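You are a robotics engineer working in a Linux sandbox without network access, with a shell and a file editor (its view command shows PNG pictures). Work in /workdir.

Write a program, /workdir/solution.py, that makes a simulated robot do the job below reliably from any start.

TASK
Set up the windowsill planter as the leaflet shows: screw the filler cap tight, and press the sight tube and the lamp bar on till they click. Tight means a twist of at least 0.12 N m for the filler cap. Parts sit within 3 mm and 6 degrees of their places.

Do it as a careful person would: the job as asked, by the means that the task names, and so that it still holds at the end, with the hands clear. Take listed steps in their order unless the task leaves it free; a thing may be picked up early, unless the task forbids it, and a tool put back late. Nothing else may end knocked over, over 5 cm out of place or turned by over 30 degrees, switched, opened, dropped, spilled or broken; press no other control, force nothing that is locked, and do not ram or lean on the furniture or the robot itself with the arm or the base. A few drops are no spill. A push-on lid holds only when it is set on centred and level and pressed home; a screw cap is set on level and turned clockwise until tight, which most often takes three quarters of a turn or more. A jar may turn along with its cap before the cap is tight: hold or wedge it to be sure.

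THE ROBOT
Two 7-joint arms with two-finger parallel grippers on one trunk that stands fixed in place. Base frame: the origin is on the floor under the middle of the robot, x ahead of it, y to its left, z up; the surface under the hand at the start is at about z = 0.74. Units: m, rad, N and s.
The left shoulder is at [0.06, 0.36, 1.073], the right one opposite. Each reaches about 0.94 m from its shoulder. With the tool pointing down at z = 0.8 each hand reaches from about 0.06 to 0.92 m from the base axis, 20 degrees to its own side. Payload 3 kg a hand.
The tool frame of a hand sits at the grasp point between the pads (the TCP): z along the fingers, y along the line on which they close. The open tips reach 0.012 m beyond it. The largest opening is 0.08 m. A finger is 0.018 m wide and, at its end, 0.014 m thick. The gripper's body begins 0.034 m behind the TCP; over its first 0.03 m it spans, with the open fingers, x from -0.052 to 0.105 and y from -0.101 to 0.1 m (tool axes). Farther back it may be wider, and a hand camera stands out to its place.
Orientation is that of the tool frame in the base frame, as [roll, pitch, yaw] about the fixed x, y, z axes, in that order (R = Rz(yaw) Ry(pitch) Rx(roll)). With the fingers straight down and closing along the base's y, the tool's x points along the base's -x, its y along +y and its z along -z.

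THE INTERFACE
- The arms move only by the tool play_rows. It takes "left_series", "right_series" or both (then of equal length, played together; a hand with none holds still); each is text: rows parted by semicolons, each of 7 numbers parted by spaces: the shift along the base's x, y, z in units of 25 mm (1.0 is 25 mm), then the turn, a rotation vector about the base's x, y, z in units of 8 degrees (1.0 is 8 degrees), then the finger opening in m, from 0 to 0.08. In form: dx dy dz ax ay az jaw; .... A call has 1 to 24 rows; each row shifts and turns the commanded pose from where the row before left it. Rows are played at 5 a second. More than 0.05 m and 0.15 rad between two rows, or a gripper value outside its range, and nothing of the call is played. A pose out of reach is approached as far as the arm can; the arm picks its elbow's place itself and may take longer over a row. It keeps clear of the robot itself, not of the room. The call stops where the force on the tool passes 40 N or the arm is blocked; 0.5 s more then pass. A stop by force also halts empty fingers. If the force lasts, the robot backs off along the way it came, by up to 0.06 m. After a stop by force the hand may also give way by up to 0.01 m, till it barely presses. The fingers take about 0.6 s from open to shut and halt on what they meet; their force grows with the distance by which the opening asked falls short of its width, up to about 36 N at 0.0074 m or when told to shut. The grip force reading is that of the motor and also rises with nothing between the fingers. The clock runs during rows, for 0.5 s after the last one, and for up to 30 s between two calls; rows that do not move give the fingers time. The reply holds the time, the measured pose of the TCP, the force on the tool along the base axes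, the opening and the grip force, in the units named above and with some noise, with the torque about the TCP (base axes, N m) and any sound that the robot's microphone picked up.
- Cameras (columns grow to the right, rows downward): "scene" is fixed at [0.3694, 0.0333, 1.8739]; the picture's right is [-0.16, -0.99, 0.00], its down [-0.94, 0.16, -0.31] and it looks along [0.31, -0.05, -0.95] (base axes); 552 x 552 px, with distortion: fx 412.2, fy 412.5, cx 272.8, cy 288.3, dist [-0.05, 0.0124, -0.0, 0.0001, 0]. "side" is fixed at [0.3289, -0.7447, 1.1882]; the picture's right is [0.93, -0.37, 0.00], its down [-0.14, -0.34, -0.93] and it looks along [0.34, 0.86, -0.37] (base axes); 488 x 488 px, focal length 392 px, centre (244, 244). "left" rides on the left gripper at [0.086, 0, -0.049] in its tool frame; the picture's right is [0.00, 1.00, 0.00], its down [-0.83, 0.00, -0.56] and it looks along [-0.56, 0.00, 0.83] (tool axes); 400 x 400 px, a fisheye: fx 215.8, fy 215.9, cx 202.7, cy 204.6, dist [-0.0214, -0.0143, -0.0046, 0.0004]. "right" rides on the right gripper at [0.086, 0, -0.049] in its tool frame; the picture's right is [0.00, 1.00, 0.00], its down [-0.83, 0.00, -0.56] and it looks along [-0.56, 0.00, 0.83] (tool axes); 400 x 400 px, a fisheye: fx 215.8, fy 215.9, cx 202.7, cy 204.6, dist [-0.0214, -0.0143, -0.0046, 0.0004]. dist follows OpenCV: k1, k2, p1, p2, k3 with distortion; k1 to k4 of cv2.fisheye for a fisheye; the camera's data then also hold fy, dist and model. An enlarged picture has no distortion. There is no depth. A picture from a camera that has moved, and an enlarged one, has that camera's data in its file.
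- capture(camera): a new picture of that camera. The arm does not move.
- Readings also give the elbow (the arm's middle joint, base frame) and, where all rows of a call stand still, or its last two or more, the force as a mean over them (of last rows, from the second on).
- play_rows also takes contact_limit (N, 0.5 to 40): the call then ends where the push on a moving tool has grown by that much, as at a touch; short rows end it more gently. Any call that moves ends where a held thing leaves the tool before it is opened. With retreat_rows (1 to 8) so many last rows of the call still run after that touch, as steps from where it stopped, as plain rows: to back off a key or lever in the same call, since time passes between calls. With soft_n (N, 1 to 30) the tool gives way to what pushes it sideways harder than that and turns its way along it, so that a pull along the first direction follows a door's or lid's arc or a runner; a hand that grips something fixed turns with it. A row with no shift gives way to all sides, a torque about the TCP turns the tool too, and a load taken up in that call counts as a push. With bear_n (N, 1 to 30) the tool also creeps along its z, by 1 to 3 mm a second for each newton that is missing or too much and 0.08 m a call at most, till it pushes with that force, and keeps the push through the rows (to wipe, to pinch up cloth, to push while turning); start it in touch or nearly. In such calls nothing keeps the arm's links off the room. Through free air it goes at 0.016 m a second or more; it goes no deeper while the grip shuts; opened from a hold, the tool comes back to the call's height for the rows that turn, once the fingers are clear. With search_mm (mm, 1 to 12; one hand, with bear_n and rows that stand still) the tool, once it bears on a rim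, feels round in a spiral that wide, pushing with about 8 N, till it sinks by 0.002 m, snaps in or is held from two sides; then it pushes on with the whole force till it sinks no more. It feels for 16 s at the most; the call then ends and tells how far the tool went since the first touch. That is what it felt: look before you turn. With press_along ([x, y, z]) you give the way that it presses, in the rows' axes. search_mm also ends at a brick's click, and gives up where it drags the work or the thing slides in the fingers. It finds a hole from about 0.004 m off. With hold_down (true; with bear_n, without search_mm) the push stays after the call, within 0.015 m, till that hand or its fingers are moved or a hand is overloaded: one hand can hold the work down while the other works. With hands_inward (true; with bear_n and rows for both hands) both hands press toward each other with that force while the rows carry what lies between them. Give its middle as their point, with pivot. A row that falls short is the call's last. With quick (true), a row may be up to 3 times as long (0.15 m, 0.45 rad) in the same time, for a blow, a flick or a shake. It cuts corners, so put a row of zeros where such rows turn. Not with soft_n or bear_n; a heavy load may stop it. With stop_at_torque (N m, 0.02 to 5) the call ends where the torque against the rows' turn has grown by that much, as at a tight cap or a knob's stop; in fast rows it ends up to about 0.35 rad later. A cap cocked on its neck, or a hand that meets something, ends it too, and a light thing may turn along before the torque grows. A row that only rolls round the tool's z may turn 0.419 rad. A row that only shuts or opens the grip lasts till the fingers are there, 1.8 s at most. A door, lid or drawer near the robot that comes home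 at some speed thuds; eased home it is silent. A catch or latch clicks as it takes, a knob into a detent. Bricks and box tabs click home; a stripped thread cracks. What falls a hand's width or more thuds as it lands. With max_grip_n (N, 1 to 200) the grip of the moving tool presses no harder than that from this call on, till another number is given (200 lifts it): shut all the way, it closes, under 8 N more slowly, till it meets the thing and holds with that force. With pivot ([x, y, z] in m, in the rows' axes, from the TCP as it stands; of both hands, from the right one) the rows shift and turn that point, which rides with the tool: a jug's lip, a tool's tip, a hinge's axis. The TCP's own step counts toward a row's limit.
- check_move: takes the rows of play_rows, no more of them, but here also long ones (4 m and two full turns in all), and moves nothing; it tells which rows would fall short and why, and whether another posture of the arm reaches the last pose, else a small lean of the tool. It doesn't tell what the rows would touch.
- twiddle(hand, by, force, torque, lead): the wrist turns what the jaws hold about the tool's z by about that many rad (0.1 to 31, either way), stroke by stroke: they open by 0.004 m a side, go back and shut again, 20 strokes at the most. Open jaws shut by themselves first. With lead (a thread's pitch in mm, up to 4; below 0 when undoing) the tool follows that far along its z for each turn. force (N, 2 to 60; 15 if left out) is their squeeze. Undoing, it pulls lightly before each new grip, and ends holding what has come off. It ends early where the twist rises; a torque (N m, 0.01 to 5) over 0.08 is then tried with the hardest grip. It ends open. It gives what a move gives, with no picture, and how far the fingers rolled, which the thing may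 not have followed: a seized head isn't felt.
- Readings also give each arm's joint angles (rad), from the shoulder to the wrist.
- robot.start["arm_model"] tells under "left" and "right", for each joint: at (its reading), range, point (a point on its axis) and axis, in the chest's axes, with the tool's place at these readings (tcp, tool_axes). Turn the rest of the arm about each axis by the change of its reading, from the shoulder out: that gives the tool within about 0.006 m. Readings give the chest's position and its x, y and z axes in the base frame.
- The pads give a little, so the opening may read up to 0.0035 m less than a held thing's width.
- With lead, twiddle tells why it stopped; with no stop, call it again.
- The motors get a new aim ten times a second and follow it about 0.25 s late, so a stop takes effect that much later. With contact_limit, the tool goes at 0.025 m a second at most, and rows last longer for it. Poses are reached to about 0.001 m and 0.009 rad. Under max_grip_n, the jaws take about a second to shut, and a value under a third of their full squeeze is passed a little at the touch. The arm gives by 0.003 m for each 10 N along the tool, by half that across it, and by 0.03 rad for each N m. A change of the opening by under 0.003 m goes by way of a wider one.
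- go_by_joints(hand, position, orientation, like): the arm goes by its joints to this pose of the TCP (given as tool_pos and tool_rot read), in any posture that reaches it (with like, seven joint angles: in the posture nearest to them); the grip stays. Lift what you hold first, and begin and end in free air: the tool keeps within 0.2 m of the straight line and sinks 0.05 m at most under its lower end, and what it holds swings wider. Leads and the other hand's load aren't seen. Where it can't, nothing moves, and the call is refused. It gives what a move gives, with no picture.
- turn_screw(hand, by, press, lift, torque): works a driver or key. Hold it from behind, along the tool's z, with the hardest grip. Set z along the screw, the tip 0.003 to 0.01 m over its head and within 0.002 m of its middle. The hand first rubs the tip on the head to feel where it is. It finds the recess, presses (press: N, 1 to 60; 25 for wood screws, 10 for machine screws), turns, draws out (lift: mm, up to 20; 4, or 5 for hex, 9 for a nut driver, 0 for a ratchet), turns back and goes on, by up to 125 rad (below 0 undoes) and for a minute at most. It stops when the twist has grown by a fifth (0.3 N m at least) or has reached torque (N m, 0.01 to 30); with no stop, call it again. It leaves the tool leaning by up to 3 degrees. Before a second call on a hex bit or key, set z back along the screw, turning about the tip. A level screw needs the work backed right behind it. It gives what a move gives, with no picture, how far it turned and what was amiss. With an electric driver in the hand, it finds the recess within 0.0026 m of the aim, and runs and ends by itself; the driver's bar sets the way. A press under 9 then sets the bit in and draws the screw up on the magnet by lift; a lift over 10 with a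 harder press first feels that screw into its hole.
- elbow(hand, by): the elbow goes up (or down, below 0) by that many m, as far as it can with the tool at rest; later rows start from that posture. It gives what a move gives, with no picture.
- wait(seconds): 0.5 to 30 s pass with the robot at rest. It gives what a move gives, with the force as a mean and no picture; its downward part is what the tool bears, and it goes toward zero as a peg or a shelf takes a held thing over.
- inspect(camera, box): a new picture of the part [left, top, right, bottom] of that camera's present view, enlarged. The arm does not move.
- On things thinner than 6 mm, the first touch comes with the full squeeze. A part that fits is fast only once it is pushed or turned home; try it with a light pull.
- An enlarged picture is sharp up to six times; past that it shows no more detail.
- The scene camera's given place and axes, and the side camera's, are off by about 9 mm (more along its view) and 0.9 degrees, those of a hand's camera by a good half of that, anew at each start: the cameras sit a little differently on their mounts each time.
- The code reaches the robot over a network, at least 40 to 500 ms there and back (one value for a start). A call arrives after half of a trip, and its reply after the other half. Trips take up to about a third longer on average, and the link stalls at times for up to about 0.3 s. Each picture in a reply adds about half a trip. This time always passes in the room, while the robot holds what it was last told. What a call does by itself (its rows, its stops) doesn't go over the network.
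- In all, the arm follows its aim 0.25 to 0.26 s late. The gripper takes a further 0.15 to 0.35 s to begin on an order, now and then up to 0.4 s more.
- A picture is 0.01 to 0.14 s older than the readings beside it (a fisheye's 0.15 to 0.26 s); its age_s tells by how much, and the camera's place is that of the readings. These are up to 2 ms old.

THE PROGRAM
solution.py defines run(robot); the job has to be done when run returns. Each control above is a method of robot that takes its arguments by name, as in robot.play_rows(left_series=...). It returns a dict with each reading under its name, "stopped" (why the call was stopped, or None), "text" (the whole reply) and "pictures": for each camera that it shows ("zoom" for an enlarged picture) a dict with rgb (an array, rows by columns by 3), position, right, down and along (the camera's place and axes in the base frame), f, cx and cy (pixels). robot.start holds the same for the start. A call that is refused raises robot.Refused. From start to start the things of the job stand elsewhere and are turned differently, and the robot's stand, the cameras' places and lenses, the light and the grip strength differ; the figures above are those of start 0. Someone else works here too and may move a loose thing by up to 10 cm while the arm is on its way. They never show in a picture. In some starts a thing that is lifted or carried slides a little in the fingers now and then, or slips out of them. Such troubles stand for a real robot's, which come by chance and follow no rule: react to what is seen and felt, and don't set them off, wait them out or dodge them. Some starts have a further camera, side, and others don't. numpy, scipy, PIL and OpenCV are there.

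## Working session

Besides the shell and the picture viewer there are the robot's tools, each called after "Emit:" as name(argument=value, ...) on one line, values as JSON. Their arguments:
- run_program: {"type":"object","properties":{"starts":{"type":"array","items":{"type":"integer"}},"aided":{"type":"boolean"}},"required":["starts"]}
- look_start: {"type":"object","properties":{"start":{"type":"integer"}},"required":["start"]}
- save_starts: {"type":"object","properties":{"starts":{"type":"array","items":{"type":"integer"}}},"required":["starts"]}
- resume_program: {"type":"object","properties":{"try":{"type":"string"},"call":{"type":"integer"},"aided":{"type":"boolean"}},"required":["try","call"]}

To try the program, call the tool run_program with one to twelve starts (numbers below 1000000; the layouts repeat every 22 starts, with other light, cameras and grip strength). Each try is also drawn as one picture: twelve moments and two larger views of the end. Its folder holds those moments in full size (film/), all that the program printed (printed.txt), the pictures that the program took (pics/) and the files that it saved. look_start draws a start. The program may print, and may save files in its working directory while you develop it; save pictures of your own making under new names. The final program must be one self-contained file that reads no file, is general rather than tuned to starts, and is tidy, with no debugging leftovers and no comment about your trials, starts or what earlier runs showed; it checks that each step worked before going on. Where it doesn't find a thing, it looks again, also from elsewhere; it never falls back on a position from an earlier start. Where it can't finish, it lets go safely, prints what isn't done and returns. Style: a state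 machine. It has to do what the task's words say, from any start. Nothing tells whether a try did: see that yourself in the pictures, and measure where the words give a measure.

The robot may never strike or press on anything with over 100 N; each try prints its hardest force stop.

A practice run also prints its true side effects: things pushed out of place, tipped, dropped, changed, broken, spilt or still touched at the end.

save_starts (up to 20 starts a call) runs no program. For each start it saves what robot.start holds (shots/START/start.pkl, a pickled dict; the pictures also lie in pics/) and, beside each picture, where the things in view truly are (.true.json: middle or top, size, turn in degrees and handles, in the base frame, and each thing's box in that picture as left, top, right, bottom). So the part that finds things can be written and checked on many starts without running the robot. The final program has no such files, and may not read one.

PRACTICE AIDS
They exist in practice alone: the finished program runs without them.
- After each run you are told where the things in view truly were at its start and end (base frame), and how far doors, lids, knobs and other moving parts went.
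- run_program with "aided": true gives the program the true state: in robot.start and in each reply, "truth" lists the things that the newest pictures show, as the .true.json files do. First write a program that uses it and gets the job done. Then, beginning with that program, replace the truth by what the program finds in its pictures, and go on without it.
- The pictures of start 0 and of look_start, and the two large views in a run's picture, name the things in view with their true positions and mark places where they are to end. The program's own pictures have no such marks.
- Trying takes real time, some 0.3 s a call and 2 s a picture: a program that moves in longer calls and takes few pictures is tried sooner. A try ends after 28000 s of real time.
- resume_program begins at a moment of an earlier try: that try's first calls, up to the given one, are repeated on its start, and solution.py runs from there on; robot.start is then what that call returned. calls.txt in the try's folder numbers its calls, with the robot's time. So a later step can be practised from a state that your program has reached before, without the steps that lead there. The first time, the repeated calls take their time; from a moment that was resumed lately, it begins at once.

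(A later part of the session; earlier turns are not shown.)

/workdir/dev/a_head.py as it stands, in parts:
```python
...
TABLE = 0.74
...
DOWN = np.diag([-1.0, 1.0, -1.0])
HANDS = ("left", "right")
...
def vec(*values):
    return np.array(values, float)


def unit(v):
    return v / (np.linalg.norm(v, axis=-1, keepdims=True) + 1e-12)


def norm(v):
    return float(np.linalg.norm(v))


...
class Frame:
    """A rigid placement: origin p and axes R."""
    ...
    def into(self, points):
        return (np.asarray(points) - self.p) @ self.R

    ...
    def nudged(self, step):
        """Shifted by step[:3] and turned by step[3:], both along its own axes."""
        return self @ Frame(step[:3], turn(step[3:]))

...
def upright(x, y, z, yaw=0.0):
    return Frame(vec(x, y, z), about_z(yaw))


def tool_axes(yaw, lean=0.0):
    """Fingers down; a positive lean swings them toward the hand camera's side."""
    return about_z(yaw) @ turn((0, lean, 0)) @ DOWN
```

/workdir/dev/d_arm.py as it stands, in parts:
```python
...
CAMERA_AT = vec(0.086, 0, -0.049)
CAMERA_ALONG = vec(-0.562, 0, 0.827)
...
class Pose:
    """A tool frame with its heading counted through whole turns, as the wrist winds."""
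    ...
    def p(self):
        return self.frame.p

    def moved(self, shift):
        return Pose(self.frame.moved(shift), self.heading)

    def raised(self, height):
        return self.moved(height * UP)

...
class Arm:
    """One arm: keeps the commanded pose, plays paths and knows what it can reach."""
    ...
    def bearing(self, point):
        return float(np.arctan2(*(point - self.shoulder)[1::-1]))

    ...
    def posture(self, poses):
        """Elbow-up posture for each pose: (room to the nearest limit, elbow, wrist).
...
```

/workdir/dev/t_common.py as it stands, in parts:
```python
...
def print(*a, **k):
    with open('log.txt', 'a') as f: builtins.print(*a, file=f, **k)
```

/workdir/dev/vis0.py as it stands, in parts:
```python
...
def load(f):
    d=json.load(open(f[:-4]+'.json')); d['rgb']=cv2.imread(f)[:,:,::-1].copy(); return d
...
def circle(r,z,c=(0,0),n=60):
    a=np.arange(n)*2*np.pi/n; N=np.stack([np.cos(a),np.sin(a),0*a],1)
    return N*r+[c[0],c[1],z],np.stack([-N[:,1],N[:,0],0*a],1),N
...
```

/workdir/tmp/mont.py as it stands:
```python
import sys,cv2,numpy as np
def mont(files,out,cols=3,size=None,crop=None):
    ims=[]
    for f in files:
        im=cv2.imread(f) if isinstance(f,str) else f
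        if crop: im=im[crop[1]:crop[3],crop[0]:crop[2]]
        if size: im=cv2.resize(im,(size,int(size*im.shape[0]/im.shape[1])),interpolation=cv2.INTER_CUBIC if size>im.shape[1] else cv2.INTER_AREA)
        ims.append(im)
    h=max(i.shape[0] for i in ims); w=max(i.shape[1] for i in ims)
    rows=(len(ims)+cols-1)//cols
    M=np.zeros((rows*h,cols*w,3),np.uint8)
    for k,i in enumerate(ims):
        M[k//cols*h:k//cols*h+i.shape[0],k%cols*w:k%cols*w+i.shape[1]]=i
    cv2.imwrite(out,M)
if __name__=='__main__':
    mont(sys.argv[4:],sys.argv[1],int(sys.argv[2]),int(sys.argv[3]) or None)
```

View /workdir/tmp/m1.png

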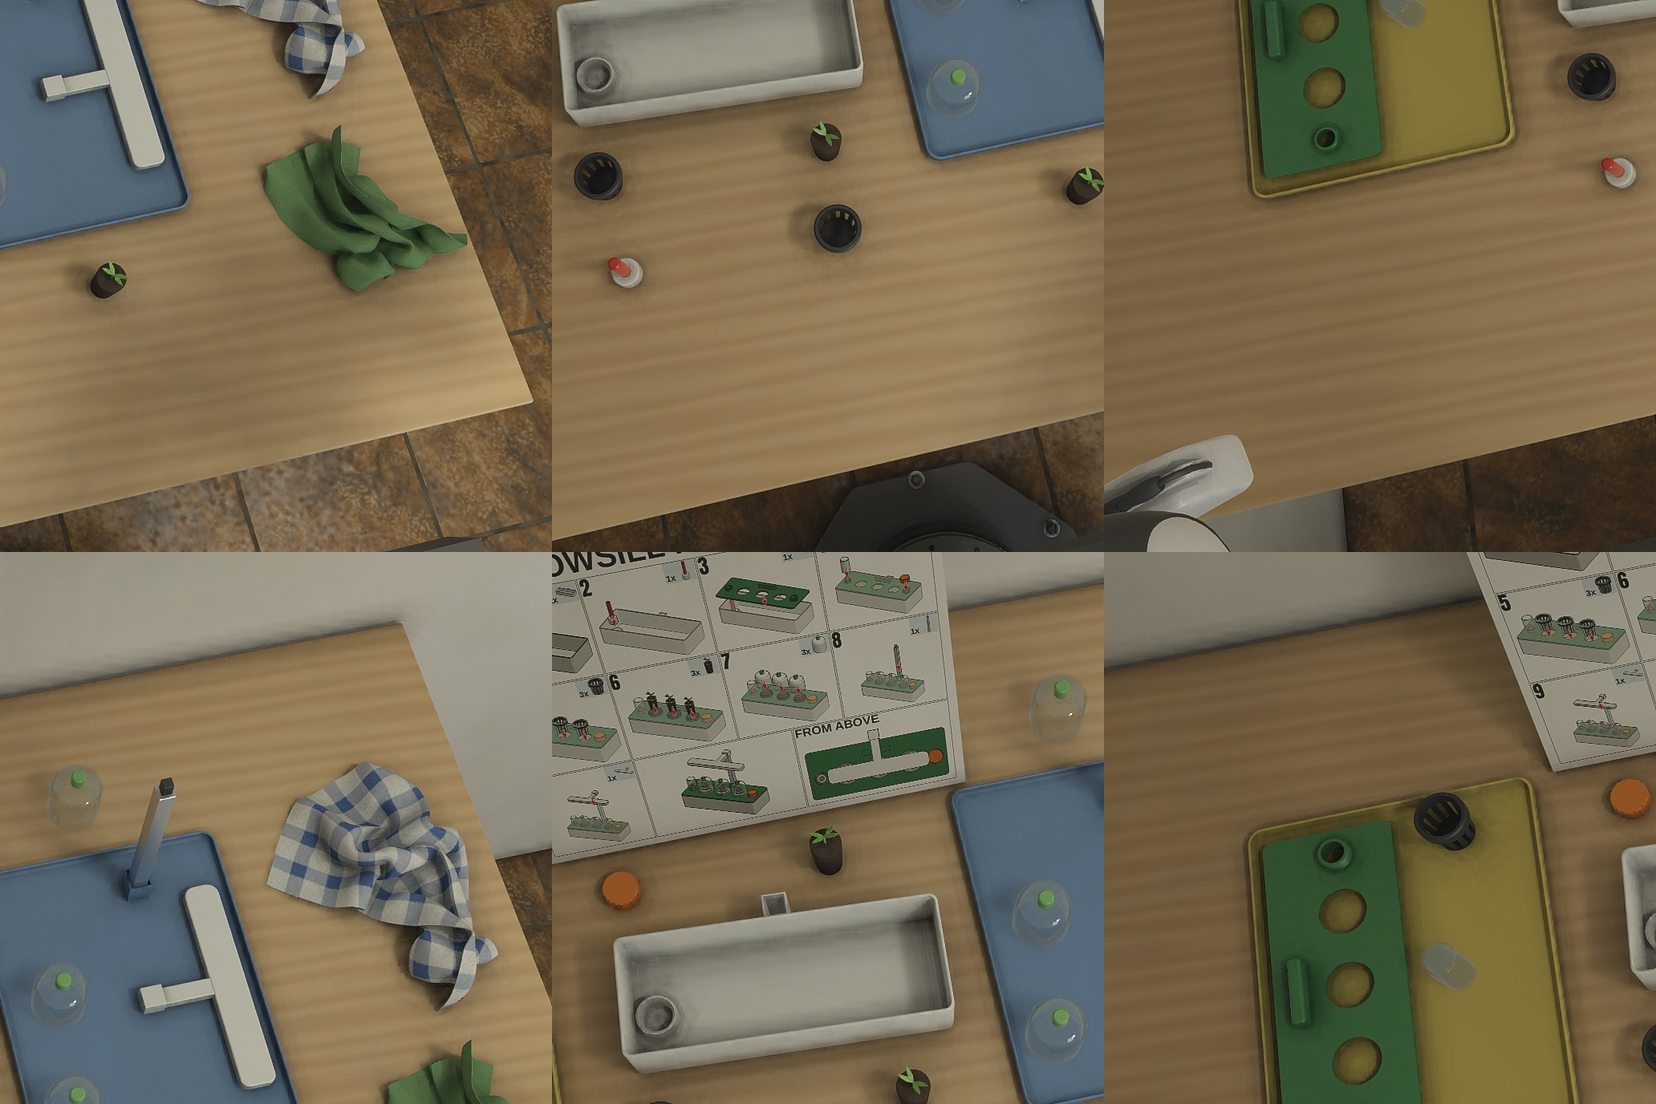

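Emit:
run_program(starts=[25,26,27,29,34,36,37,38,41,43], aided=true)

```text
start 25: the simulator could not run this start; take another

start 26: the simulator could not run this start; take another

start 27: the simulator could not run this start; take another

start 29: the simulator could not run this start; take another

start 34: the program ran to its end; ended at 205 s after 113 calls; force stops 0; side effects: none; picture: runs/020_start34/film.png
truly, at the start (base frame, m): planter tank middle [0.707, -0.015, 0.77], turned -90.0 degrees; level float middle [0.569, 0.024, 0.78], turned 116.0 degrees; planter deck middle [0.717, 0.363, 0.756], turned 0.0 degrees; net pot middle [0.507, 0.038, 0.761], turned 79.0 degrees; seedling middle [0.489, -0.289, 0.774], turned 51.0 degrees; seedling dome middle [0.571, -0.164, 0.772], turned 21.0 degrees; net pot middle [0.841, 0.081, 0.761], turned 131.0 degrees; seedling middle [0.444, -0.366, 0.774], turned 163.0 degrees; seedling dome middle [0.543, -0.067, 0.772], turned -143.0 degrees; net pot middle [0.693, 0.245, 0.765], turned 164.0 degrees; seedling middle [0.656, -0.313, 0.778], turned -177.0 degrees; seedling dome middle [0.829, -0.143, 0.772], turned 77.0 degrees; lamp post middle [0.837, -0.37, 0.845], turned -90.0 degrees; sight tube middle [0.6, 0.131, 0.765], turned -40.0 degrees; filler cap middle [0.478, 0.194, 0.748], turned -58.0 degrees; lamp bar middle [0.712, -0.396, 0.753], turned 0.0 degrees
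truly, at the end (base frame, m): planter tank middle [0.707, -0.015, 0.77], turned -90.0 degrees; level float middle [0.569, 0.024, 0.78], turned 116.0 degrees; planter deck middle [0.717, 0.363, 0.756], turned 0.0 degrees; net pot middle [0.507, 0.038, 0.761], turned 79.0 degrees; seedling middle [0.489, -0.289, 0.774], turned 51.0 degrees; seedling dome middle [0.571, -0.164, 0.772], turned 21.0 degrees; net pot middle [0.841, 0.081, 0.761], turned 131.0 degrees; seedling middle [0.444, -0.366, 0.774], turned 163.0 degrees; seedling dome middle [0.543, -0.067, 0.772], turned -143.0 degrees; net pot middle [0.693, 0.245, 0.765], turned 164.0 degrees; seedling middle [0.656, -0.313, 0.778], turned -177.0 degrees; seedling dome middle [0.829, -0.143, 0.772], turned 77.0 degrees; lamp post middle [0.837, -0.37, 0.845], turned -90.0 degrees; sight tube middle [0.6, 0.131, 0.765], turned -40.0 degrees; filler cap middle [0.478, 0.194, 0.748], turned -58.0 degrees; lamp bar middle [0.712, -0.396, 0.753], turned 0.0 degrees

start 36: the program ran to its end; ended at 209 s after 113 calls; force stops 0; side effects: none; picture: runs/020_start36/film.png
truly, at the start (base frame, m): planter tank middle [0.757, 0.035, 0.77], turned -90.0 degrees; level float middle [0.565, -0.003, 0.78], turned -108.0 degrees; planter deck middle [0.758, 0.421, 0.756], turned 0.0 degrees; net pot middle [0.638, 0.032, 0.761], turned 86.0 degrees; seedling middle [0.639, -0.031, 0.774], turned -116.0 degrees; seedling dome middle [0.884, -0.025, 0.772], turned -111.0 degrees; net pot middle [0.568, 0.18, 0.761], turned -63.0 degrees; seedling middle [0.582, -0.094, 0.774], turned 54.0 degrees; seedling dome middle [0.502, -0.173, 0.772], turned 165.0 degrees; net pot middle [0.687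, 0.266, 0.765], turned -27.0 degrees; seedling middle [0.645, -0.105, 0.774], turned 24.0 degrees; seedling dome middle [0.768, -0.226, 0.776], turned -117.0 degrees; lamp post middle [0.887, -0.32, 0.845], turned -90.0 degrees; sight tube middle [0.482, 0.203, 0.765], turned -147.0 degrees; filler cap middle [0.863, 0.179, 0.748], turned 86.0 degrees; lamp bar middle [0.762, -0.346, 0.753], turned 0.0 degrees
truly, at the end (base frame, m): planter tank middle [0.757, 0.035, 0.77], turned -90.0 degrees; level float middle [0.565, -0.003, 0.78], turned -108.0 degrees; planter deck middle [0.758, 0.421, 0.756], turned 0.0 degrees; net pot middle [0.638, 0.032, 0.761], turned 86.0 degrees; seedling middle [0.639, -0.031, 0.774], turned -116.0 degrees; seedling dome middle [0.884, -0.025, 0.772], turned -111.0 degrees; net pot middle [0.568, 0.18, 0.761], turned -63.0 degrees; seedling middle [0.582, -0.094, 0.774], turned 54.0 degrees; seedling dome middle [0.502, -0.173, 0.772], turned 165.0 degrees; net pot middle [0.687, 0.266, 0.765], turned -27.0 degrees; seedling middle [0.645, -0.105, 0.774], turned 24.0 degrees; seedling dome middle [0.768, -0.226, 0.776], turned -117.0 degrees; lamp post middle [0.887, -0.32, 0.845], turned -90.0 degrees; sight tube middle [0.482, 0.203, 0.765], turned -147.0 degrees; filler cap middle [0.863, 0.179, 0.748], turned 86.0 degrees; lamp bar middle [0.762, -0.346, 0.753], turned 0.0 degrees

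start 37: the simulator could not run this start; take another

start 38: the program ran to its end; ended at 234 s after 113 calls; force stops 0; side effects: none; picture: runs/020_start38/film.png
truly, at the start (base frame, m): planter tank middle [0.657, 0.035, 0.77], turned -90.0 degrees; level float middle [0.583, 0.516, 0.78], turned 106.0 degrees; planter deck middle [0.656, 0.393, 0.756], turned -1.0 degrees; net pot middle [0.564, 0.296, 0.765], turned 79.0 degrees; seedling middle [0.413, -0.239, 0.774], turned 139.0 degrees; seedling dome middle [0.792, -0.22, 0.776], turned 93.0 degrees; net pot middle [0.656, 0.289, 0.765], turned -91.0 degrees; seedling middle [0.378, -0.151, 0.774], turned 159.0 degrees; seedling dome middle [0.475, -0.016, 0.772], turned -148.0 degrees; net pot middle [0.924, 0.298, 0.761], turned -180.0 degrees; seedling middle [0.788, -0.051, 0.774], turned -100.0 degrees; seedling dome middle [0.644, -0.221, 0.776], turned -10.0 degrees; lamp post middle [0.787, -0.32, 0.845], turned -90.0 degrees; sight tube middle [0.785, 0.049, 0.765], turned -83.0 degrees; filler cap middle [0.487, 0.092, 0.748], turned -88.0 degrees; lamp bar middle [0.662, -0.346, 0.753], turned 0.0 degrees
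truly, at the end (base frame, m): planter tank middle [0.657, 0.035, 0.77], turned -90.0 degrees; level float middle [0.583, 0.516, 0.78], turned 106.0 degrees; planter deck middle [0.656, 0.393, 0.756], turned -1.0 degrees; net pot middle [0.564, 0.296, 0.765], turned 79.0 degrees; seedling middle [0.413, -0.239, 0.774], turned 139.0 degrees; seedling dome middle [0.792, -0.22, 0.776], turned 93.0 degrees; net pot middle [0.656, 0.289, 0.765], turned -91.0 degrees; seedling middle [0.378, -0.151, 0.774], turned 159.0 degrees; seedling dome middle [0.475, -0.016, 0.772], turned -148.0 degrees; net pot middle [0.924, 0.298, 0.761], turned -180.0 degrees; seedling middle [0.788, -0.051, 0.774], turned -100.0 degrees; seedling dome middle [0.644, -0.221, 0.776], turned -10.0 degrees; lamp post middle [0.787, -0.32, 0.845], turned -90.0 degrees; sight tube middle [0.785, 0.049, 0.765], turned -83.0 degrees; filler cap middle [0.487, 0.092, 0.748], turned -88.0 degrees; lamp bar middle [0.662, -0.346, 0.753], turned 0.0 degrees

start 41: the simulator could not run this start; take another

start 43: the program ran to its end; ended at 214 s after 113 calls; force stops 0; side effects: none; picture: runs/020_start43/film.png
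truly, at the start (base frame, m): planter tank middle [0.641, -0.025, 0.77], turned -3.0 degrees; level float middle [0.508, 0.096, 0.78], turned 179.0 degrees; planter deck middle [0.652, 0.463, 0.756], turned -3.0 degrees; net pot middle [0.641, 0.107, 0.761], turned 92.0 degrees; seedling middle [0.52, -0.308, 0.778], turned 96.0 degrees; seedling dome middle [0.546, -0.199, 0.776], turned 136.0 degrees; net pot middle [0.669, 0.336, 0.765], turned 35.0 degrees; seedling middle [0.451, -0.032, 0.774], turned 105.0 degrees; seedling dome middle [0.403, -0.188, 0.772], turned 169.0 degrees; net pot middle [0.461, 0.214, 0.761], turned 160.0 degrees; seedling middle [0.66, -0.141, 0.774], turned -176.0 degrees; seedling dome middle [0.885, -0.285, 0.772], turned -148.0 degrees; lamp post middle [0.787, -0.32, 0.845], turned -90.0 degrees; sight tube middle [0.721, 0.102, 0.765], turned -171.0 degrees; filler cap middle [0.586, 0.208, 0.748], turned 170.0 degrees; lamp bar middle [0.662, -0.346, 0.753], turned 0.0 degrees
truly, at the end (base frame, m): planter tank middle [0.641, -0.025, 0.77], turned -3.0 degrees; level float middle [0.508, 0.096, 0.78], turned 179.0 degrees; planter deck middle [0.652, 0.463, 0.756], turned -3.0 degrees; net pot middle [0.641, 0.107, 0.761], turned 92.0 degrees; seedling middle [0.52, -0.308, 0.778], turned 96.0 degrees; seedling dome middle [0.546, -0.199, 0.776], turned 136.0 degrees; net pot middle [0.669, 0.336, 0.765], turned 35.0 degrees; seedling middle [0.451, -0.032, 0.774], turned 105.0 degrees; seedling dome middle [0.403, -0.188, 0.772], turned 169.0 degrees; net pot middle [0.461, 0.214, 0.761], turned 160.0 degrees; seedling middle [0.66, -0.141, 0.774], turned -176.0 degrees; seedling dome middle [0.885, -0.285, 0.772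], turned -148.0 degrees; lamp post middle [0.787, -0.32, 0.845], turned -90.0 degrees; sight tube middle [0.721, 0.102, 0.765], turned -171.0 degrees; filler cap middle [0.586, 0.208, 0.748], turned 170.0 degrees; lamp bar middle [0.662, -0.346, 0.753], turned 0.0 degrees
```

```bash
cd /workdir; grep -l STOP runs/020_*/log.txt; grep -c . runs/020_*/log.txt | head -3
```

```text
runs/020_start25/log.txt:12
runs/020_start26/log.txt:5
runs/020_start27/log.txt:5
```

```bash
cd /workdir && for s in 25 26 27 29 37 41; do echo "== $s"; ls runs/020_start$s | tr '\n' ' '; echo; tail -n 1 runs/020_start$s/log.txt | cut -c1-100; tail -n 1 runs/020_start$s/calls.txt; ls -l --time-style=full-iso runs/020_start$s/log.txt; done; ls -l --time-style=full-iso runs/020_start{34,36,38,43}/data.pkl; ps aux --sort=-%cpu | head -5
cat > tmp/loop.py <<'E'
import pickle,sys
exec(open('dev/a_head.py').read()); exec(open('dev/d_arm.py').read())
class R: start=pickle.load(open('shots/1/start.pkl','rb'))
a=Arm(R,'left'); P=vec(.513,.139,.77); Rm=tool_axes(a.bearing(P),-.3); al=Rm@CAMERA_ALONG
g=Pose(Frame(P+al*(1.08-P[2])/al[2]-Rm@CAMERA_AT,Rm),a.bearing(P))
for i in range(300):
    if a.posture([g])[0][0]>=.01: break
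    g=g.moved(.02*unit((a.shoulder-g.p)*(1,1,0)))
print(i,g.p)
E
python tmp/loop.py
```

```text
== 25
log.txt pics printed.txt solution.py 
cal t=133.3 r [0.7152 0.0852 1.0227] h3.73 e [0.4 0.3 0. ] F [-0.3 -0.2  0.4] M [-0.04 -0.02  0.02] 
-rw-r--r-- 1 agent agent 1380 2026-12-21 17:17:27.109681803 +0000 runs/020_start25/log.txt
== 26
log.txt pics printed.txt solution.py 
cal t=27.0 l [0.562  0.2388 1.0113] h-2.03 e [ 0.3 -0.   0.3] F [ 0.6  0.2 -0.4] M [-0.02  0.   -0.0
-rw-r--r-- 1 agent agent 559 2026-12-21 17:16:02.245678878 +0000 runs/020_start26/log.txt
== 27
log.txt pics printed.txt solution.py 
cal t=24.0 l [0.5314 0.1216 1.0097] h-2.25 e [-2.1 -1.  -1.3] F [ 0.4 -1.1  0. ] M [-0.02  0.01  0. 
-rw-r--r-- 1 agent agent 568 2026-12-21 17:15:15.621677271 +0000 runs/020_start27/log.txt
== 29
log.txt pics printed.txt solution.py 
cal t=22.5 l [0.5673 0.1727 1.0103] h-2.13 e [ 2.   0.8 -0.7] F [-0.2 -0.3  0.8] M [ 0.02  0.   -0.0
-rw-r--r-- 1 agent agent 571 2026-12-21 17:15:38.061678044 +0000 runs/020_start29/log.txt
== 37
log.txt pics printed.txt solution.py 
cal t=135.4 r [0.7198 0.0732 1.0214] h3.72 e [-2.4  0.4 -1.3] F [ 0.1  0.4 -0.6] M [-0.02 -0.01  0. 
-rw-r--r-- 1 agent agent 1383 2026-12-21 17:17:26.173681770 +0000 runs/020_start37/log.txt
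== 41
log.txt pics printed.txt solution.py 
cal t=33.9 l [0.7223 0.1652 1.0226] h-3.43 e [ 0.6 -0.8 -0.1] F [-0.5 -0.7 -0.1] M [0.01 0.01 0.02] 
-rw-r--r-- 1 agent agent 787 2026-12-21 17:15:46.925678350 +0000 runs/020_start41/log.txt
-rw-r--r-- 1 agent agent 13297783 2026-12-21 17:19:26.717685925 +0000 runs/020_start34/data.pkl
-rw-r--r-- 1 agent agent 13169486 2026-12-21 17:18:42.569684403 +0000 runs/020_start36/data.pkl
-rw-r--r-- 1 agent agent 13417759 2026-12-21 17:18:54.605684818 +0000 runs/020_start38/data.pkl
-rw-r--r-- 1 agent agent 13543854 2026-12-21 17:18:47.117684560 +0000 runs/020_start43/data.pkl
USER       PID %CPU %MEM    VSZ   RSS TTY      STAT START   TIME COMMAND
agent     2763  5.0  0.0   5596  2876 ?        S    01:04   0:00 bash /dev/fd/3
root         1  0.4  0.3  67532 12740 ?        S<Ll Dec21   2:34 /process_api --firecracker-init --addr 0.0.0.0:2024 --max-ws-buffer-size 32768 --block-local-connections --log-vsock-port 5002 --control-vsock-port 5001 --listen-vsock-port 2024 --tcp-readiness-only --auth-required
root      2689  0.2  0.0      0     0 ?        I    01:02   0:00 [kdamond.0]
299 [0.07134644 0.35470715 1.05860325]tail: cannot open 'runs/020_start25/calls.txt' for reading: No such file or directory
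tail: cannot open 'runs/020_start26/calls.txt' for reading: No such file or directory
tail: cannot open 'runs/020_start27/calls.txt' for reading: No such file or directory
tail: cannot open 'runs/020_start29/calls.txt' for reading: No such file or directory
tail: cannot open 'runs/020_start37/calls.txt' for reading: No such file or directory
tail: cannot open 'runs/020_start41/calls.txt' for reading: No such file or directory
```

```bash
cd /workdir && cat >> dev/t_common.py <<'E'
import signal, os
def _late(*_):
    import traceback
    print('WATCHDOG', ''.join(traceback.format_stack()[-6:])); os._exit(3)
signal.signal(signal.SIGALRM, _late); signal.alarm(900)
E
ls runs/020_start25/pics | head -40 | tr '\n' ' '; echo; for s in runs/020_* runs/019_*; do echo $s $(ls $s/pics/*.png | wc -l); done; cat runs/020_start25/pics/$(ls runs/020_start25/pics | grep zoom.json | head -1); echo; python - <<'E'
import pickle,cv2,sys
sys.path.insert(0,'tmp'); from mont import mont
D=pickle.load(open('runs/020_start38/data.pkl','rb'))
im=lambda d:cv2.imdecode(d['jpg'],1)[:,:,::-1]
print([d['pic'] for d in D if d['tag']=='cal'][0])
Z=[d for d in D if d['tag']=='zoom']
seen=set(); out=[]
for i in range(0,len(Z),2):
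    n=Z[i]['thing']['name']
    if n not in seen: seen.add(n); out+=[im(Z[i]),im(Z[i+1])]
mont(out,'tmp/m1.png',6,270)
E
```

```text
000_left.json 000_left.png 000_right.json 000_right.png 000_scene.json 000_scene.png 000_side.json 000_side.png 004_scene.json 004_scene.png 005_zoom.json 005_zoom.png 006_zoom.json 006_zoom.png 007_zoom.json 007_zoom.png 008_zoom.json 008_zoom.png 009_zoom.json 009_zoom.png 010_zoom.json 010_zoom.png 013_left.json 013_left.png 015_left.json 015_left.png 019_left.json 019_left.png 021_left.json 021_left.png 025_left.json 025_left.png 029_left.json 029_left.png 030_zoom.json 030_zoom.png 033_zoom.json 033_zoom.png 036_left.json 036_left.png 
runs/020_start25 48
runs/020_start26 14
runs/020_start27 14
runs/020_start29 14
runs/020_start34 67
runs/020_start36 67
runs/020_start37 42
runs/020_start38 67
runs/020_start41 22
runs/020_start43 67
runs/019_start22 67
{"position": [0.349, 0.0304, 1.8678], "right": [0.012, -0.9999, 0.0], "down": [-0.9717, -0.0117, -0.236], "along": [0.2359, 0.0028, -0.9718], "f": 1239.8, "cx": -157.5, "cy": 100.0, "age_s": 0.038}
{'position': array([0.4849, 0.1289, 1.0599]), 'right': array([ 0.4766,  0.8792, -0.0014]), 'down': array([ 0.727 , -0.3932,  0.563 ]), 'along': array([ 0.4944, -0.2693, -0.8265]), 'f': 215.8, 'cx': 202.7, 'cy': 204.6, 'fy': 215.9, 'dist': array([-0.0214, -0.0143, -0.0046,  0.0004]), 'model': 'fisheye', 'age_s': 0.195}
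```

View /workdir/tmp/m1.png

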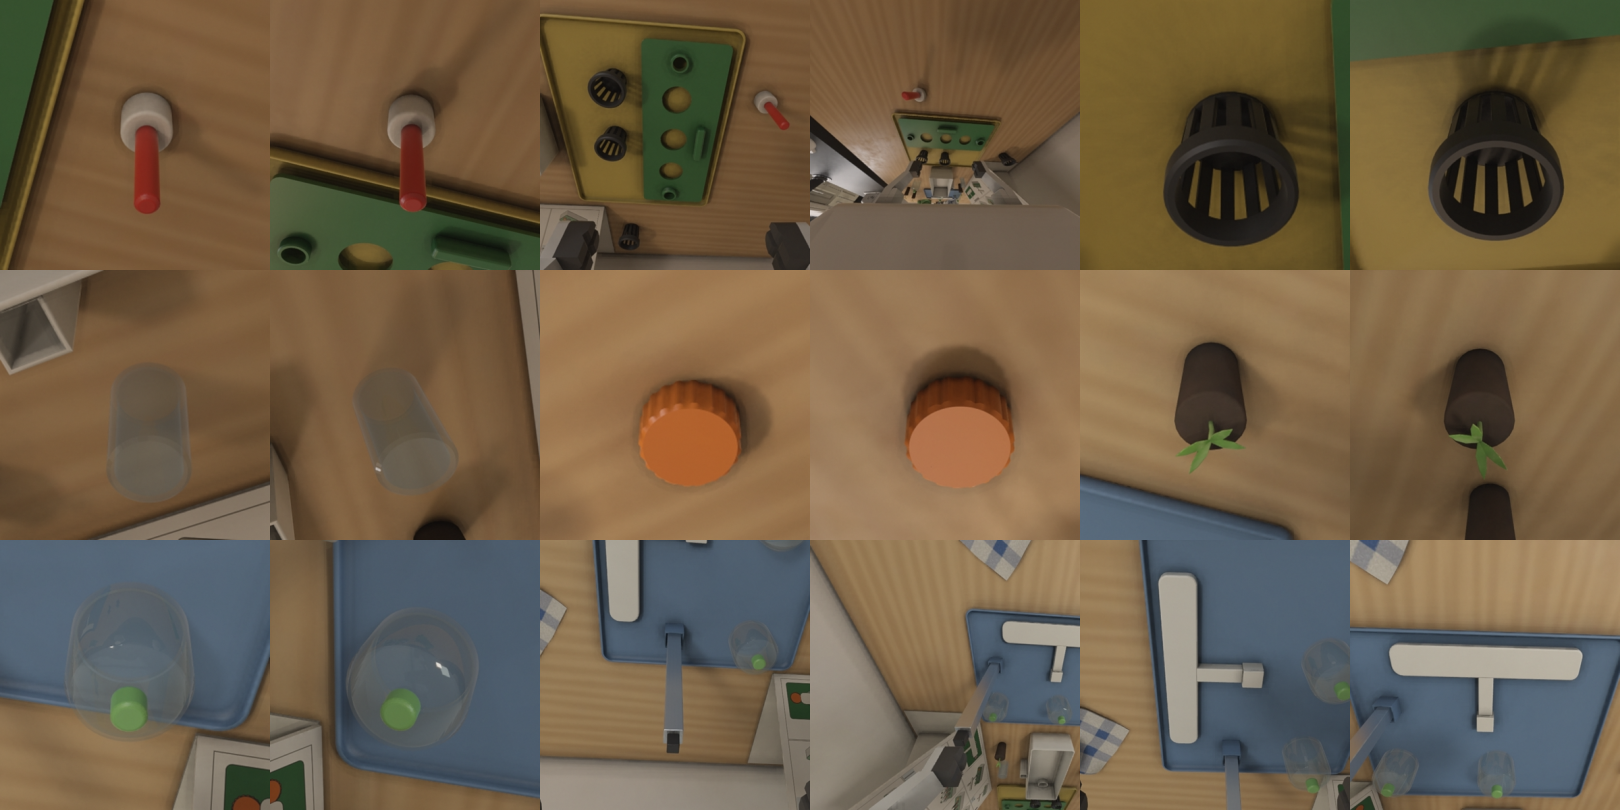

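```bash
cd /workdir && cat > dev/b_shapes.py <<'E'


# ---------------------------------------------------------------- shapes (sizes given in mm)

class Solid:
    """A convex upright piece: a rounded oblong whose sides step in with the height.

    The profile lists (height, inset). A solid without a colour is only a line to be seen.
    """

    def __init__(self, colour, half, corner, profile, at=(0, 0)):
        self.colour = colour
        self.half, self.corner, self.at = vec(*half) / 1000, corner / 1000, vec(*at) / 1000
        self.profile = np.array(profile, float) / 1000
        self.low, self.high = self.profile[[0, -1], 0]
        self.points = np.vstack([self.loop(z, inset) for z, inset in self.profile])

    def loop(self, z, inset):
        angle = (np.arange(40) + 0.5) * np.pi / 20
        way = np.column_stack([np.cos(angle), np.sin(angle)])
        corner = max(self.corner - inset, 0)
        flat = self.at + np.sign(way) * (self.half - inset - corner) + corner * way
        return np.column_stack([flat, np.full(len(flat), z)])

    def side_distance(self, points):
        past = np.abs(points[..., :2] - self.at) - self.half + self.corner
        return np.linalg.norm(np.maximum(past, 0), axis=-1) + np.minimum(past.max(-1), 0) - self.corner

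    def distance(self, points):
        side = self.side_distance(points)
        height = np.maximum(self.low - points[..., 2], points[..., 2] - self.high)
        return np.hypot(np.maximum(side, 0), np.maximum(height, 0)) + np.minimum(np.maximum(side, height), 0)


def turned(colour, *profile, at=(0, 0)):
    """A round piece from its (height, radius) pairs."""
    widest = max(radius for _, radius in profile)
    return Solid(colour, (widest, widest), widest, [(z, widest - radius) for z, radius in profile], at)


def block(colour, half, low, high, at=(0, 0), corner=0.5):
    return Solid(colour, half, corner, [(low, 0), (high, 0)], at)


WELL, NECK, SOCKET, FIN, LAMP_BLOCK = (-124, -7.5), (124, -7.5), (0, 72), (0, 34), (0, 43.2)
HOLES = ((-70, -7.5), (0, -7.5), (70, -7.5))

SHAPES = {
    "tank": [Solid("white", (150, 58), 7, [(0, 2), (2, 0), (60, 0), (61, 0.7)]),
             block("white", (11.3, 11.3), 0, 54, SOCKET),
             block(None, (147, 55), 61, 61, corner=4)],
    "float": [turned("white", (0, 11.5), (1, 13.3), (3, 14), (17, 14), (19, 13.3), (20, 11.5)),
              turned("red", (20, 6), (78.5, 6), (80, 4.8))],
    "deck": [block("green", (150, 58), 6, 11, corner=7),
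             block("green", (30, 6), 11, 24, FIN, corner=3),
             turned("green", (11, 12), (19, 12), at=WELL),
             turned("green", (11, 13), (21, 13), at=NECK),
             *[turned(None, (11, 21.4), at=hole) for hole in HOLES]],
    "cap": [turned("orange", (0, 17.6), (15, 17.6), (16, 16.3)), turned(None, (16, 16.3))],
    "tube": [turned("clear", (0, 15), (48.5, 15), (50, 14))],
    "pot": [turned("dark", (0, 16), (33, 20)), turned("dark", (33, 23.5), (41.3, 23.5), (42, 22.8)),
            turned(None, (42, 19.5))],
    "seedling": [turned("dark", (0, 13), (47.5, 15.5))],
    "dome": [turned("clear", (0, 27.5), (44, 27.5), (50, 23), (54, 12)),
             turned("leaf", (54, 7.2), (62.7, 7.2), (64, 6))],
    "post": [block("metal", (8, 8), 0, 190), block("dark", (5, 5), 190, 203)],
    "bar": [block("white", (110, 18), 0, 14, (0, -36.5), corner=7),
            block("white", (9, 26), 3, 14, (0, 7)),
            block("white", (11.3, 11.3), 0, 18, LAMP_BLOCK)],
}
LEAVES = turned("leaf", (47.5, 16), (68, 16))


def hand_solids(opening):
    """The gripper as blocks in a frame whose z points back from the TCP, x away from the camera."""
    gap = opening * 500
    fingers = [solid for side in (-1, 1) for solid in (
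        block("hand", (9, 7), -12.3, 9, (0, side * (gap + 7))),
        block("hand", (10.5, 10), 9, 34, (0, side * (gap + 17.5))))]
    return fingers + [block("hand", (24, 102), 34, 112, corner=10),
                      block("hand", (14, 17), 42, 82, (38, 0))]


BACKWARD = Frame(np.zeros(3), DOWN)
E
cat > dev/b_view.py <<'E'


# ---------------------------------------------------------------- measuring by outlines

class View:
    """A picture and the place of its camera, corrected by what is known of the mount."""

    def __init__(self, picture, mount=np.zeros(6)):
        self.rgb = np.asarray(picture["rgb"], np.float32)
        u, _, vt = np.linalg.svd(np.array([picture[key] for key in ("right", "down", "along")], float).T)
        self.given = Frame(vec(*picture["position"]), u @ vt)
        self.camera = self.given.nudged(mount)
        self.focal = vec(picture["f"], picture.get("fy", picture["f"]))
        self.centre = vec(picture["cx"], picture["cy"])
        self.size = vec(*self.rgb.shape[1::-1])
        self.fisheye = picture.get("model") == "fisheye"
        self.bend = vec(*picture.get("dist", np.zeros(5)))
        self.smooth = cv2.GaussianBlur(self.rgb, (0, 0), 0.8)
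        self.screens = []

    def project(self, points):
        local = self.camera.into(points)
        if self.fisheye:
            side = np.linalg.norm(local[..., :2], axis=-1, keepdims=True) + 1e-12
            angle = np.arctan2(side, local[..., 2:])
            spread = np.polyval([*self.bend[3::-1], 1], np.minimum(angle, 1.5) ** 2)
            flat = local[..., :2] / side * angle * spread
        else:
            flat = local[..., :2] / np.maximum(local[..., 2:], 1e-3)
            square = np.minimum(np.sum(flat ** 2, -1, keepdims=True), 2)
            flat = flat * np.polyval([*self.bend[[4, 1, 0]], 1], square)
        return flat * self.focal + self.centre

    def pixel(self, point):
        """The width of a pixel at a point."""
        return norm(point - self.camera.p) / self.focal[0]

    def shows(self, pixels):
        inside = np.all((pixels > 3) & (pixels < self.size - 4), axis=-1)
        if self.fisheye:
            inside &= np.linalg.norm(pixels - self.centre, axis=-1) < 0.6 * self.size[0]
        return inside

    def edge_field(self, blur):
        """Strength (0 to 1) and doubled direction of the edge at each pixel."""
        soft = cv2.GaussianBlur(self.rgb, (0, 0), blur)
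        gx, gy = (cv2.Sobel(soft, -1, *order) * blur / 8 for order in ((1, 0), (0, 1)))
        faint = 0.02 * (soft.mean(2) + 30)
        total = np.sum(gx * gx + gy * gy, 2) + faint ** 2
        return np.dstack([np.sum(gx * gx - gy * gy, 2) / total, 2 * np.sum(gx * gy, 2) / total])


def sample(image, pixels):
    pixels = pixels.astype(np.float32)
    return cv2.remap(image, pixels[..., 0], pixels[..., 1], cv2.INTER_LINEAR, borderMode=cv2.BORDER_REPLICATE)


class Shadow:
    """The convex patch that a solid covers as seen from a camera."""

    def __init__(self, solid, frame, camera):
        self.eye = camera.p
        self.points = frame.out(solid.points)
        rays = unit(self.points - self.eye)
        ahead = unit(rays.mean(0))
        across = unit(np.cross(ahead, vec(0.6, 0.79, 0.1)))
        flat = rays @ np.array([across, np.cross(ahead, across)]).T / np.maximum(rays @ ahead, 0.02)[:, None]
        self.rim = cv2.convexHull(flat.astype(np.float32), returnPoints=False)[:, 0]
        self.rays = rays[self.rim]
        walls = unit(np.cross(self.rays, np.roll(self.rays, -1, 0)))
        self.walls = walls * -np.sign(walls @ ahead)[:, None]

    def covers(self, points, margin):
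        return np.max((points - self.eye) @ self.walls.T, axis=1) < margin

    def border(self, spacing):
        """Points along the rim, that angle apart, and the rim's direction at each."""
        steps = np.linalg.norm(np.roll(self.rays, -1, 0) - self.rays, axis=1)
        ends = np.cumsum(steps)
        along = np.arange(spacing / 2, ends[-1], spacing)
        index = np.searchsorted(ends, along)
        start = self.points[self.rim]
        run = (np.roll(start, -1, 0) - start)[index]
        return start[index] + run * (1 - (ends[index] - along) / steps[index])[:, None], unit(run)


def outline(view, solids, frame):
    """The visible edges of a shape: points in its own frame, their pixels and their normals."""
    shadows = [Shadow(solid, frame, view.camera) for solid in solids]
    length = sum(np.linalg.norm(np.diff(shadow.rays, axis=0), axis=1).sum() for shadow in shadows)
    screens = [Shadow(solid, place, view.camera) for solid, place in view.screens]
    points, runs = [], []
    for solid, shadow in zip(solids, shadows):
        border, run = shadow.border(max(length / 260, 1.5 / view.focal[0]))
        keep = view.shows(view.project(border))
        for other, patch in zip(solids, shadows):
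            hides = other.colour == solid.colour or (other.high > solid.high and other.colour != "clear")
            if other is not solid and other.colour and hides:
                keep &= ~patch.covers(border, 0.0005)
        for patch in screens:
            keep &= ~patch.covers(border, 0.0015)
        points.append(border[keep])
        runs.append(run[keep])
    points, runs = np.vstack(points), np.vstack(runs)
    pixels = view.project(points)
    tangents = unit(view.project(points + 1e-4 * runs) - pixels)
    return frame.into(points), pixels, tangents[:, ::-1] * (1, -1)


def match(view, solids, frame, ranges):
    """Tries a shape at all nudges within ranges (6-vectors); gives the best frame and its edge score."""
    points, pixels, normals = outline(view, solids, frame)
    if len(points) < 12:
        return frame, 0.0
    slopes = [(view.project(frame.nudged(1e-3 * reach).out(points)) - pixels) / 1e-3 for reach in ranges]
    spans = [np.abs(slope).max() for slope in slopes]
    blur = max(1.0, (np.prod(spans) / 500) ** (1 / len(spans)), max(spans) / 25)
    steps = [np.linspace(-1, 1, 2 * int(np.ceil(span / blur)) + 1) for span in spans]
    shares = np.array(list(itertools.product(*steps)))
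    tried = pixels + np.tensordot(shares, slopes, 1)
    doubled = np.column_stack([normals[:, 0] ** 2 - normals[:, 1] ** 2, 2 * normals.prod(1)])
    scores = np.mean(np.sum(sample(view.edge_field(blur), tried) * doubled, 2), 1)
    best = np.argmax(scores - 0.02 * np.sum(shares ** 2, 1))
    return frame.nudged(shares[best] @ ranges), float(scores[best])


def edges_near(view, pixels, normals, reach):
    """The nearest clear edge along each normal: its pixel and a weight."""
    steps = np.arange(-reach - 1.5, reach + 1.51, 0.5)
    line = pixels[:, None] + steps[:, None] * normals[:, None]
    along = (normals[:, ::-1] * (1, -1))[:, None]
    colours = sum(sample(view.smooth, line + k * along) for k in (-2, -1, 0, 1, 2)) / 5
    slope = np.linalg.norm(colours[:, 2:] - colours[:, :-2], axis=2)
    before, here, after = slope[:, :-2], slope[:, 1:-1], slope[:, 2:]
    offsets = steps[2:-2]
    worth = (here >= before) * (here > after) * np.minimum(here, 20) * np.exp(-(offsets / reach) ** 2)
    pick = np.arange(len(pixels)), worth.argmax(1)
    between = 0.25 * (before - after) / np.minimum(before - 2 * here + after, -1e-6)
    strength = here[pick] / (0.012 * (colours.mean((1, 2)) + 30))
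    weight = (worth[pick] > 0) * np.clip((strength - 1) / 2, 0, 1)
    return pixels + (offsets[pick[1]] + np.clip(between[pick], -0.5, 0.5))[:, None] * normals, weight


def refine(views, solids, frame, spread, firsts=None, mount=None):
    """Fits a shape's outline to the edges in the views, within the spread of each of its six freedoms.

    firsts are separate first guesses for the views. A mount, where given, is fitted too, in place.
    Gives the frame and the share of the outline that lies on an edge.
    """
    loose = np.concatenate([spread, np.zeros(0) if mount is None else MOUNT_SPREAD]) + 1e-7
    state = np.concatenate([np.zeros(6), np.zeros(0) if mount is None else mount])
    support = 0.0

    def placed(values):
        if mount is not None:
            for view in views:
                view.camera = view.given.nudged(values[6:])
        return frame.nudged(values[:6])

    for number, reach in enumerate((0.003, 0.002, 0.0013, 0.001, 0.001)):
        now, seen = placed(state), []
        for index, view in enumerate(views):
            points, pixels, normals = outline(view, solids, firsts[index] if firsts and not number else now)
            if len(points) >= 8:
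                size = view.pixel(now.out(points.mean(0)))
                span = max(reach / size, reach * 1500)
                found, weight = edges_near(view, pixels, normals, span)
                seen.append((view, points, found, normals / span, weight, np.full(len(points), span * size)))
        if not seen:
            return frame, 0.0

        def misfit(values):
            at = placed(values)
            return np.concatenate([np.sum((view.project(at.out(points)) - found) * normals, 1)
                                   for view, points, found, normals, *_ in seen])

        weight, scale = (np.concatenate(column) for column in list(zip(*seen))[4:])
        error = misfit(state)
        slopes = np.column_stack([(misfit(state + 1e-5 * way) - error) / 1e-5 for way in np.eye(len(state))])
        trust = weight * 40 * len(seen) / len(weight) * (scale / 0.0004) ** 2
        step = np.zeros(len(state))
        for round_ in range(8):
            robust = trust if firsts and number + round_ == 0 else trust / (1 + ((error + slopes @ step) / 0.45) ** 2) ** 2
            normal = slopes.T @ (slopes * robust[:, None]) + np.diag(loose ** -2.0)
            step = -np.linalg.solve(normal, slopes.T @ (robust * error) + state / loose ** 2)
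        state += step
        support = float(np.mean(np.minimum(2 * weight, 1) * (np.abs(error + slopes @ step) < 0.6)))
    if mount is not None:
        mount[:] = state[6:]
    return placed(state), support


def freedoms(x=0.0, y=0.0, z=0.0, roll=0.0, pitch=0.0, yaw=0.0):
    return vec(x, y, z, roll, pitch, yaw)


def each_of(spread):
    return np.diag(spread)[spread > 0]


MOUNT_SPREAD = freedoms(0.005, 0.005, 0.007, 0.012, 0.012, 0.012)
E
cat > tmp/lib.py <<'E'
import pickle,glob,json,sys,time,os
os.chdir('/workdir'); sys.path.insert(0,'tmp')
from mont import mont
for _f in sorted(glob.glob('dev/[a-f]_*.py')): exec(compile(open(_f).read(),_f,'exec'))
np.set_printoptions(suppress=True,precision=2,linewidth=170)
SETS={22:'019',34:'020',36:'020',38:'020',43:'020'}
def data(s):
    D=pickle.load(open(f'runs/{SETS[s]}_start{s}/data.pkl','rb'))
    for d in D: d['pic']['rgb']=cv2.imdecode(d['jpg'],1)
    return D
def load(f):
    d=json.load(open(f[:-4]+'.json')); d['rgb']=cv2.imread(f)[:,:,::-1].copy(); return d
def kind_of(t): return t['name'].split()[-1]
def true_frame(t):
    f=upright(*t['centre'][:2],t['foot_top_z'][0],np.radians(t['yaw']))
    return f@Frame(vec(0,-.0126,0)) if kind_of(t)=='tank' else f
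def draw(v,items,k=2):
    im=cv2.resize(v.rgb[:,:,::-1].astype(np.uint8),None,fx=k,fy=k,interpolation=cv2.INTER_CUBIC)
    for solids,f in items:
        for u in outline(v,solids,f)[1]: cv2.circle(im,tuple(np.round(((u+.5)*k-.5)*16).astype(int).tolist()),10,(0,255,255),-1,cv2.LINE_AA,4)
    return im
def views_of(ds,mount=np.zeros(6)):
    out=[]
    for d in ds:
        v=View(d['pic'],mount); v.screens=[(s,Frame(*d['tool'])@BACKWARD) for s in hand_solids(d['width'])]; out.append(v)
    return out
def calib(D,hand,show=False):
    tank=[true_frame(t) for t in D[0]['truth'] if kind_of(t)=='tank'][0]
    V=views_of([d for d in D if d['tag']=='cal' and d['hand']==hand]); S=SHAPES['tank']; fs=[]
    for v in V:
        f,sc=match(v,S,tank,each_of(freedoms(.02,.02,yaw=.05))); f,su=refine([v],S,f,freedoms(.01,.01,.01,.02,.02,.05)); fs.append(f)
    m=np.zeros(6); f,su=refine(V,S,fs[0].raised(TABLE-fs[0].p[2]) if 0 else upright(*fs[0].p[:2],TABLE,fs[0].yaw),freedoms(.02,.02,yaw=.05),fs,m)
    if show: print(hand,'mount',m*1000,'tank err',(f.p-tank.p)*1000,'yaw %.2f'%np.degrees(f.yaw),'sup %.2f'%su)
    return m,f,V
E
cat > tmp/t_cal.py <<'E'
exec(open('/workdir/tmp/lib.py').read())
for s in SETS:
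    D=data(s); t=time.time()
    for h in HANDS: m,f,V=calib(D,h,True)
print(time.time()-t)
w=[d for d in D if d['tag'] in('wide','zoom')][:2]; print([d['pic']['along'] for d in w],[d['pic']['right'] for d in w])
mont([draw(v,[(SHAPES['tank'],f)],3)[200:1000] for v in V[:2]],'tmp/m1.png',1)
E
timeout 300 python tmp/t_cal.py
```

```text
left mount [  0.55   3.34   1.45   6.07   6.13 -13.35] tank err [-0.81 -0.71 -0.  ] yaw -93.46 sup 0.78
right mount [ 0.69  0.03  0.41  3.71 -6.63  0.08] tank err [-1.64 -1.33 -0.  ] yaw -93.80 sup 0.81
left mount [ -1.79   3.07 -11.25  -4.58   5.94 -11.03] tank err [ 0.21 -0.01 -0.  ] yaw -89.53 sup 0.80
right mount [-1.28  1.46  1.64 -4.64  6.3   0.01] tank err [-0.57  0.37 -0.  ] yaw -90.08 sup 0.80
left mount [-2.53  5.42 -1.63  3.41 10.58 -4.95] tank err [ 0.37  0.07 -0.  ] yaw -89.44 sup 0.75
right mount [-1.63 -0.76  4.03 -3.29  0.12  1.58] tank err [ 1.2   0.35 -0.  ] yaw -90.00 sup 0.79
left mount [ -4.6   -4.79  -0.47  14.34   1.94 -12.07] tank err [ 0.63 -0.73 -0.  ] yaw -89.40 sup 0.83
right mount [0.73 2.34 3.42 3.56 9.05 2.51] tank err [ 0.67 -1.94 -0.  ] yaw -90.03 sup 0.84
left mount [ 1.32 -3.62 -6.13 -0.01 -2.02 -2.33] tank err [-0.63 -0.94 -0.  ] yaw -2.82 sup 0.79
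right mount [ 1.25  7.88  6.4   5.95  7.4  -0.75] tank err [-0.49 -1.83 -0.  ] yaw -2.59 sup 0.82
2.246950626373291
[array([ 0.49, -0.29, -0.83]), array([ 0.49, -0.29, -0.83])] [array([0.51, 0.86, 0.  ]), array([0.51, 0.86, 0.  ])]
```

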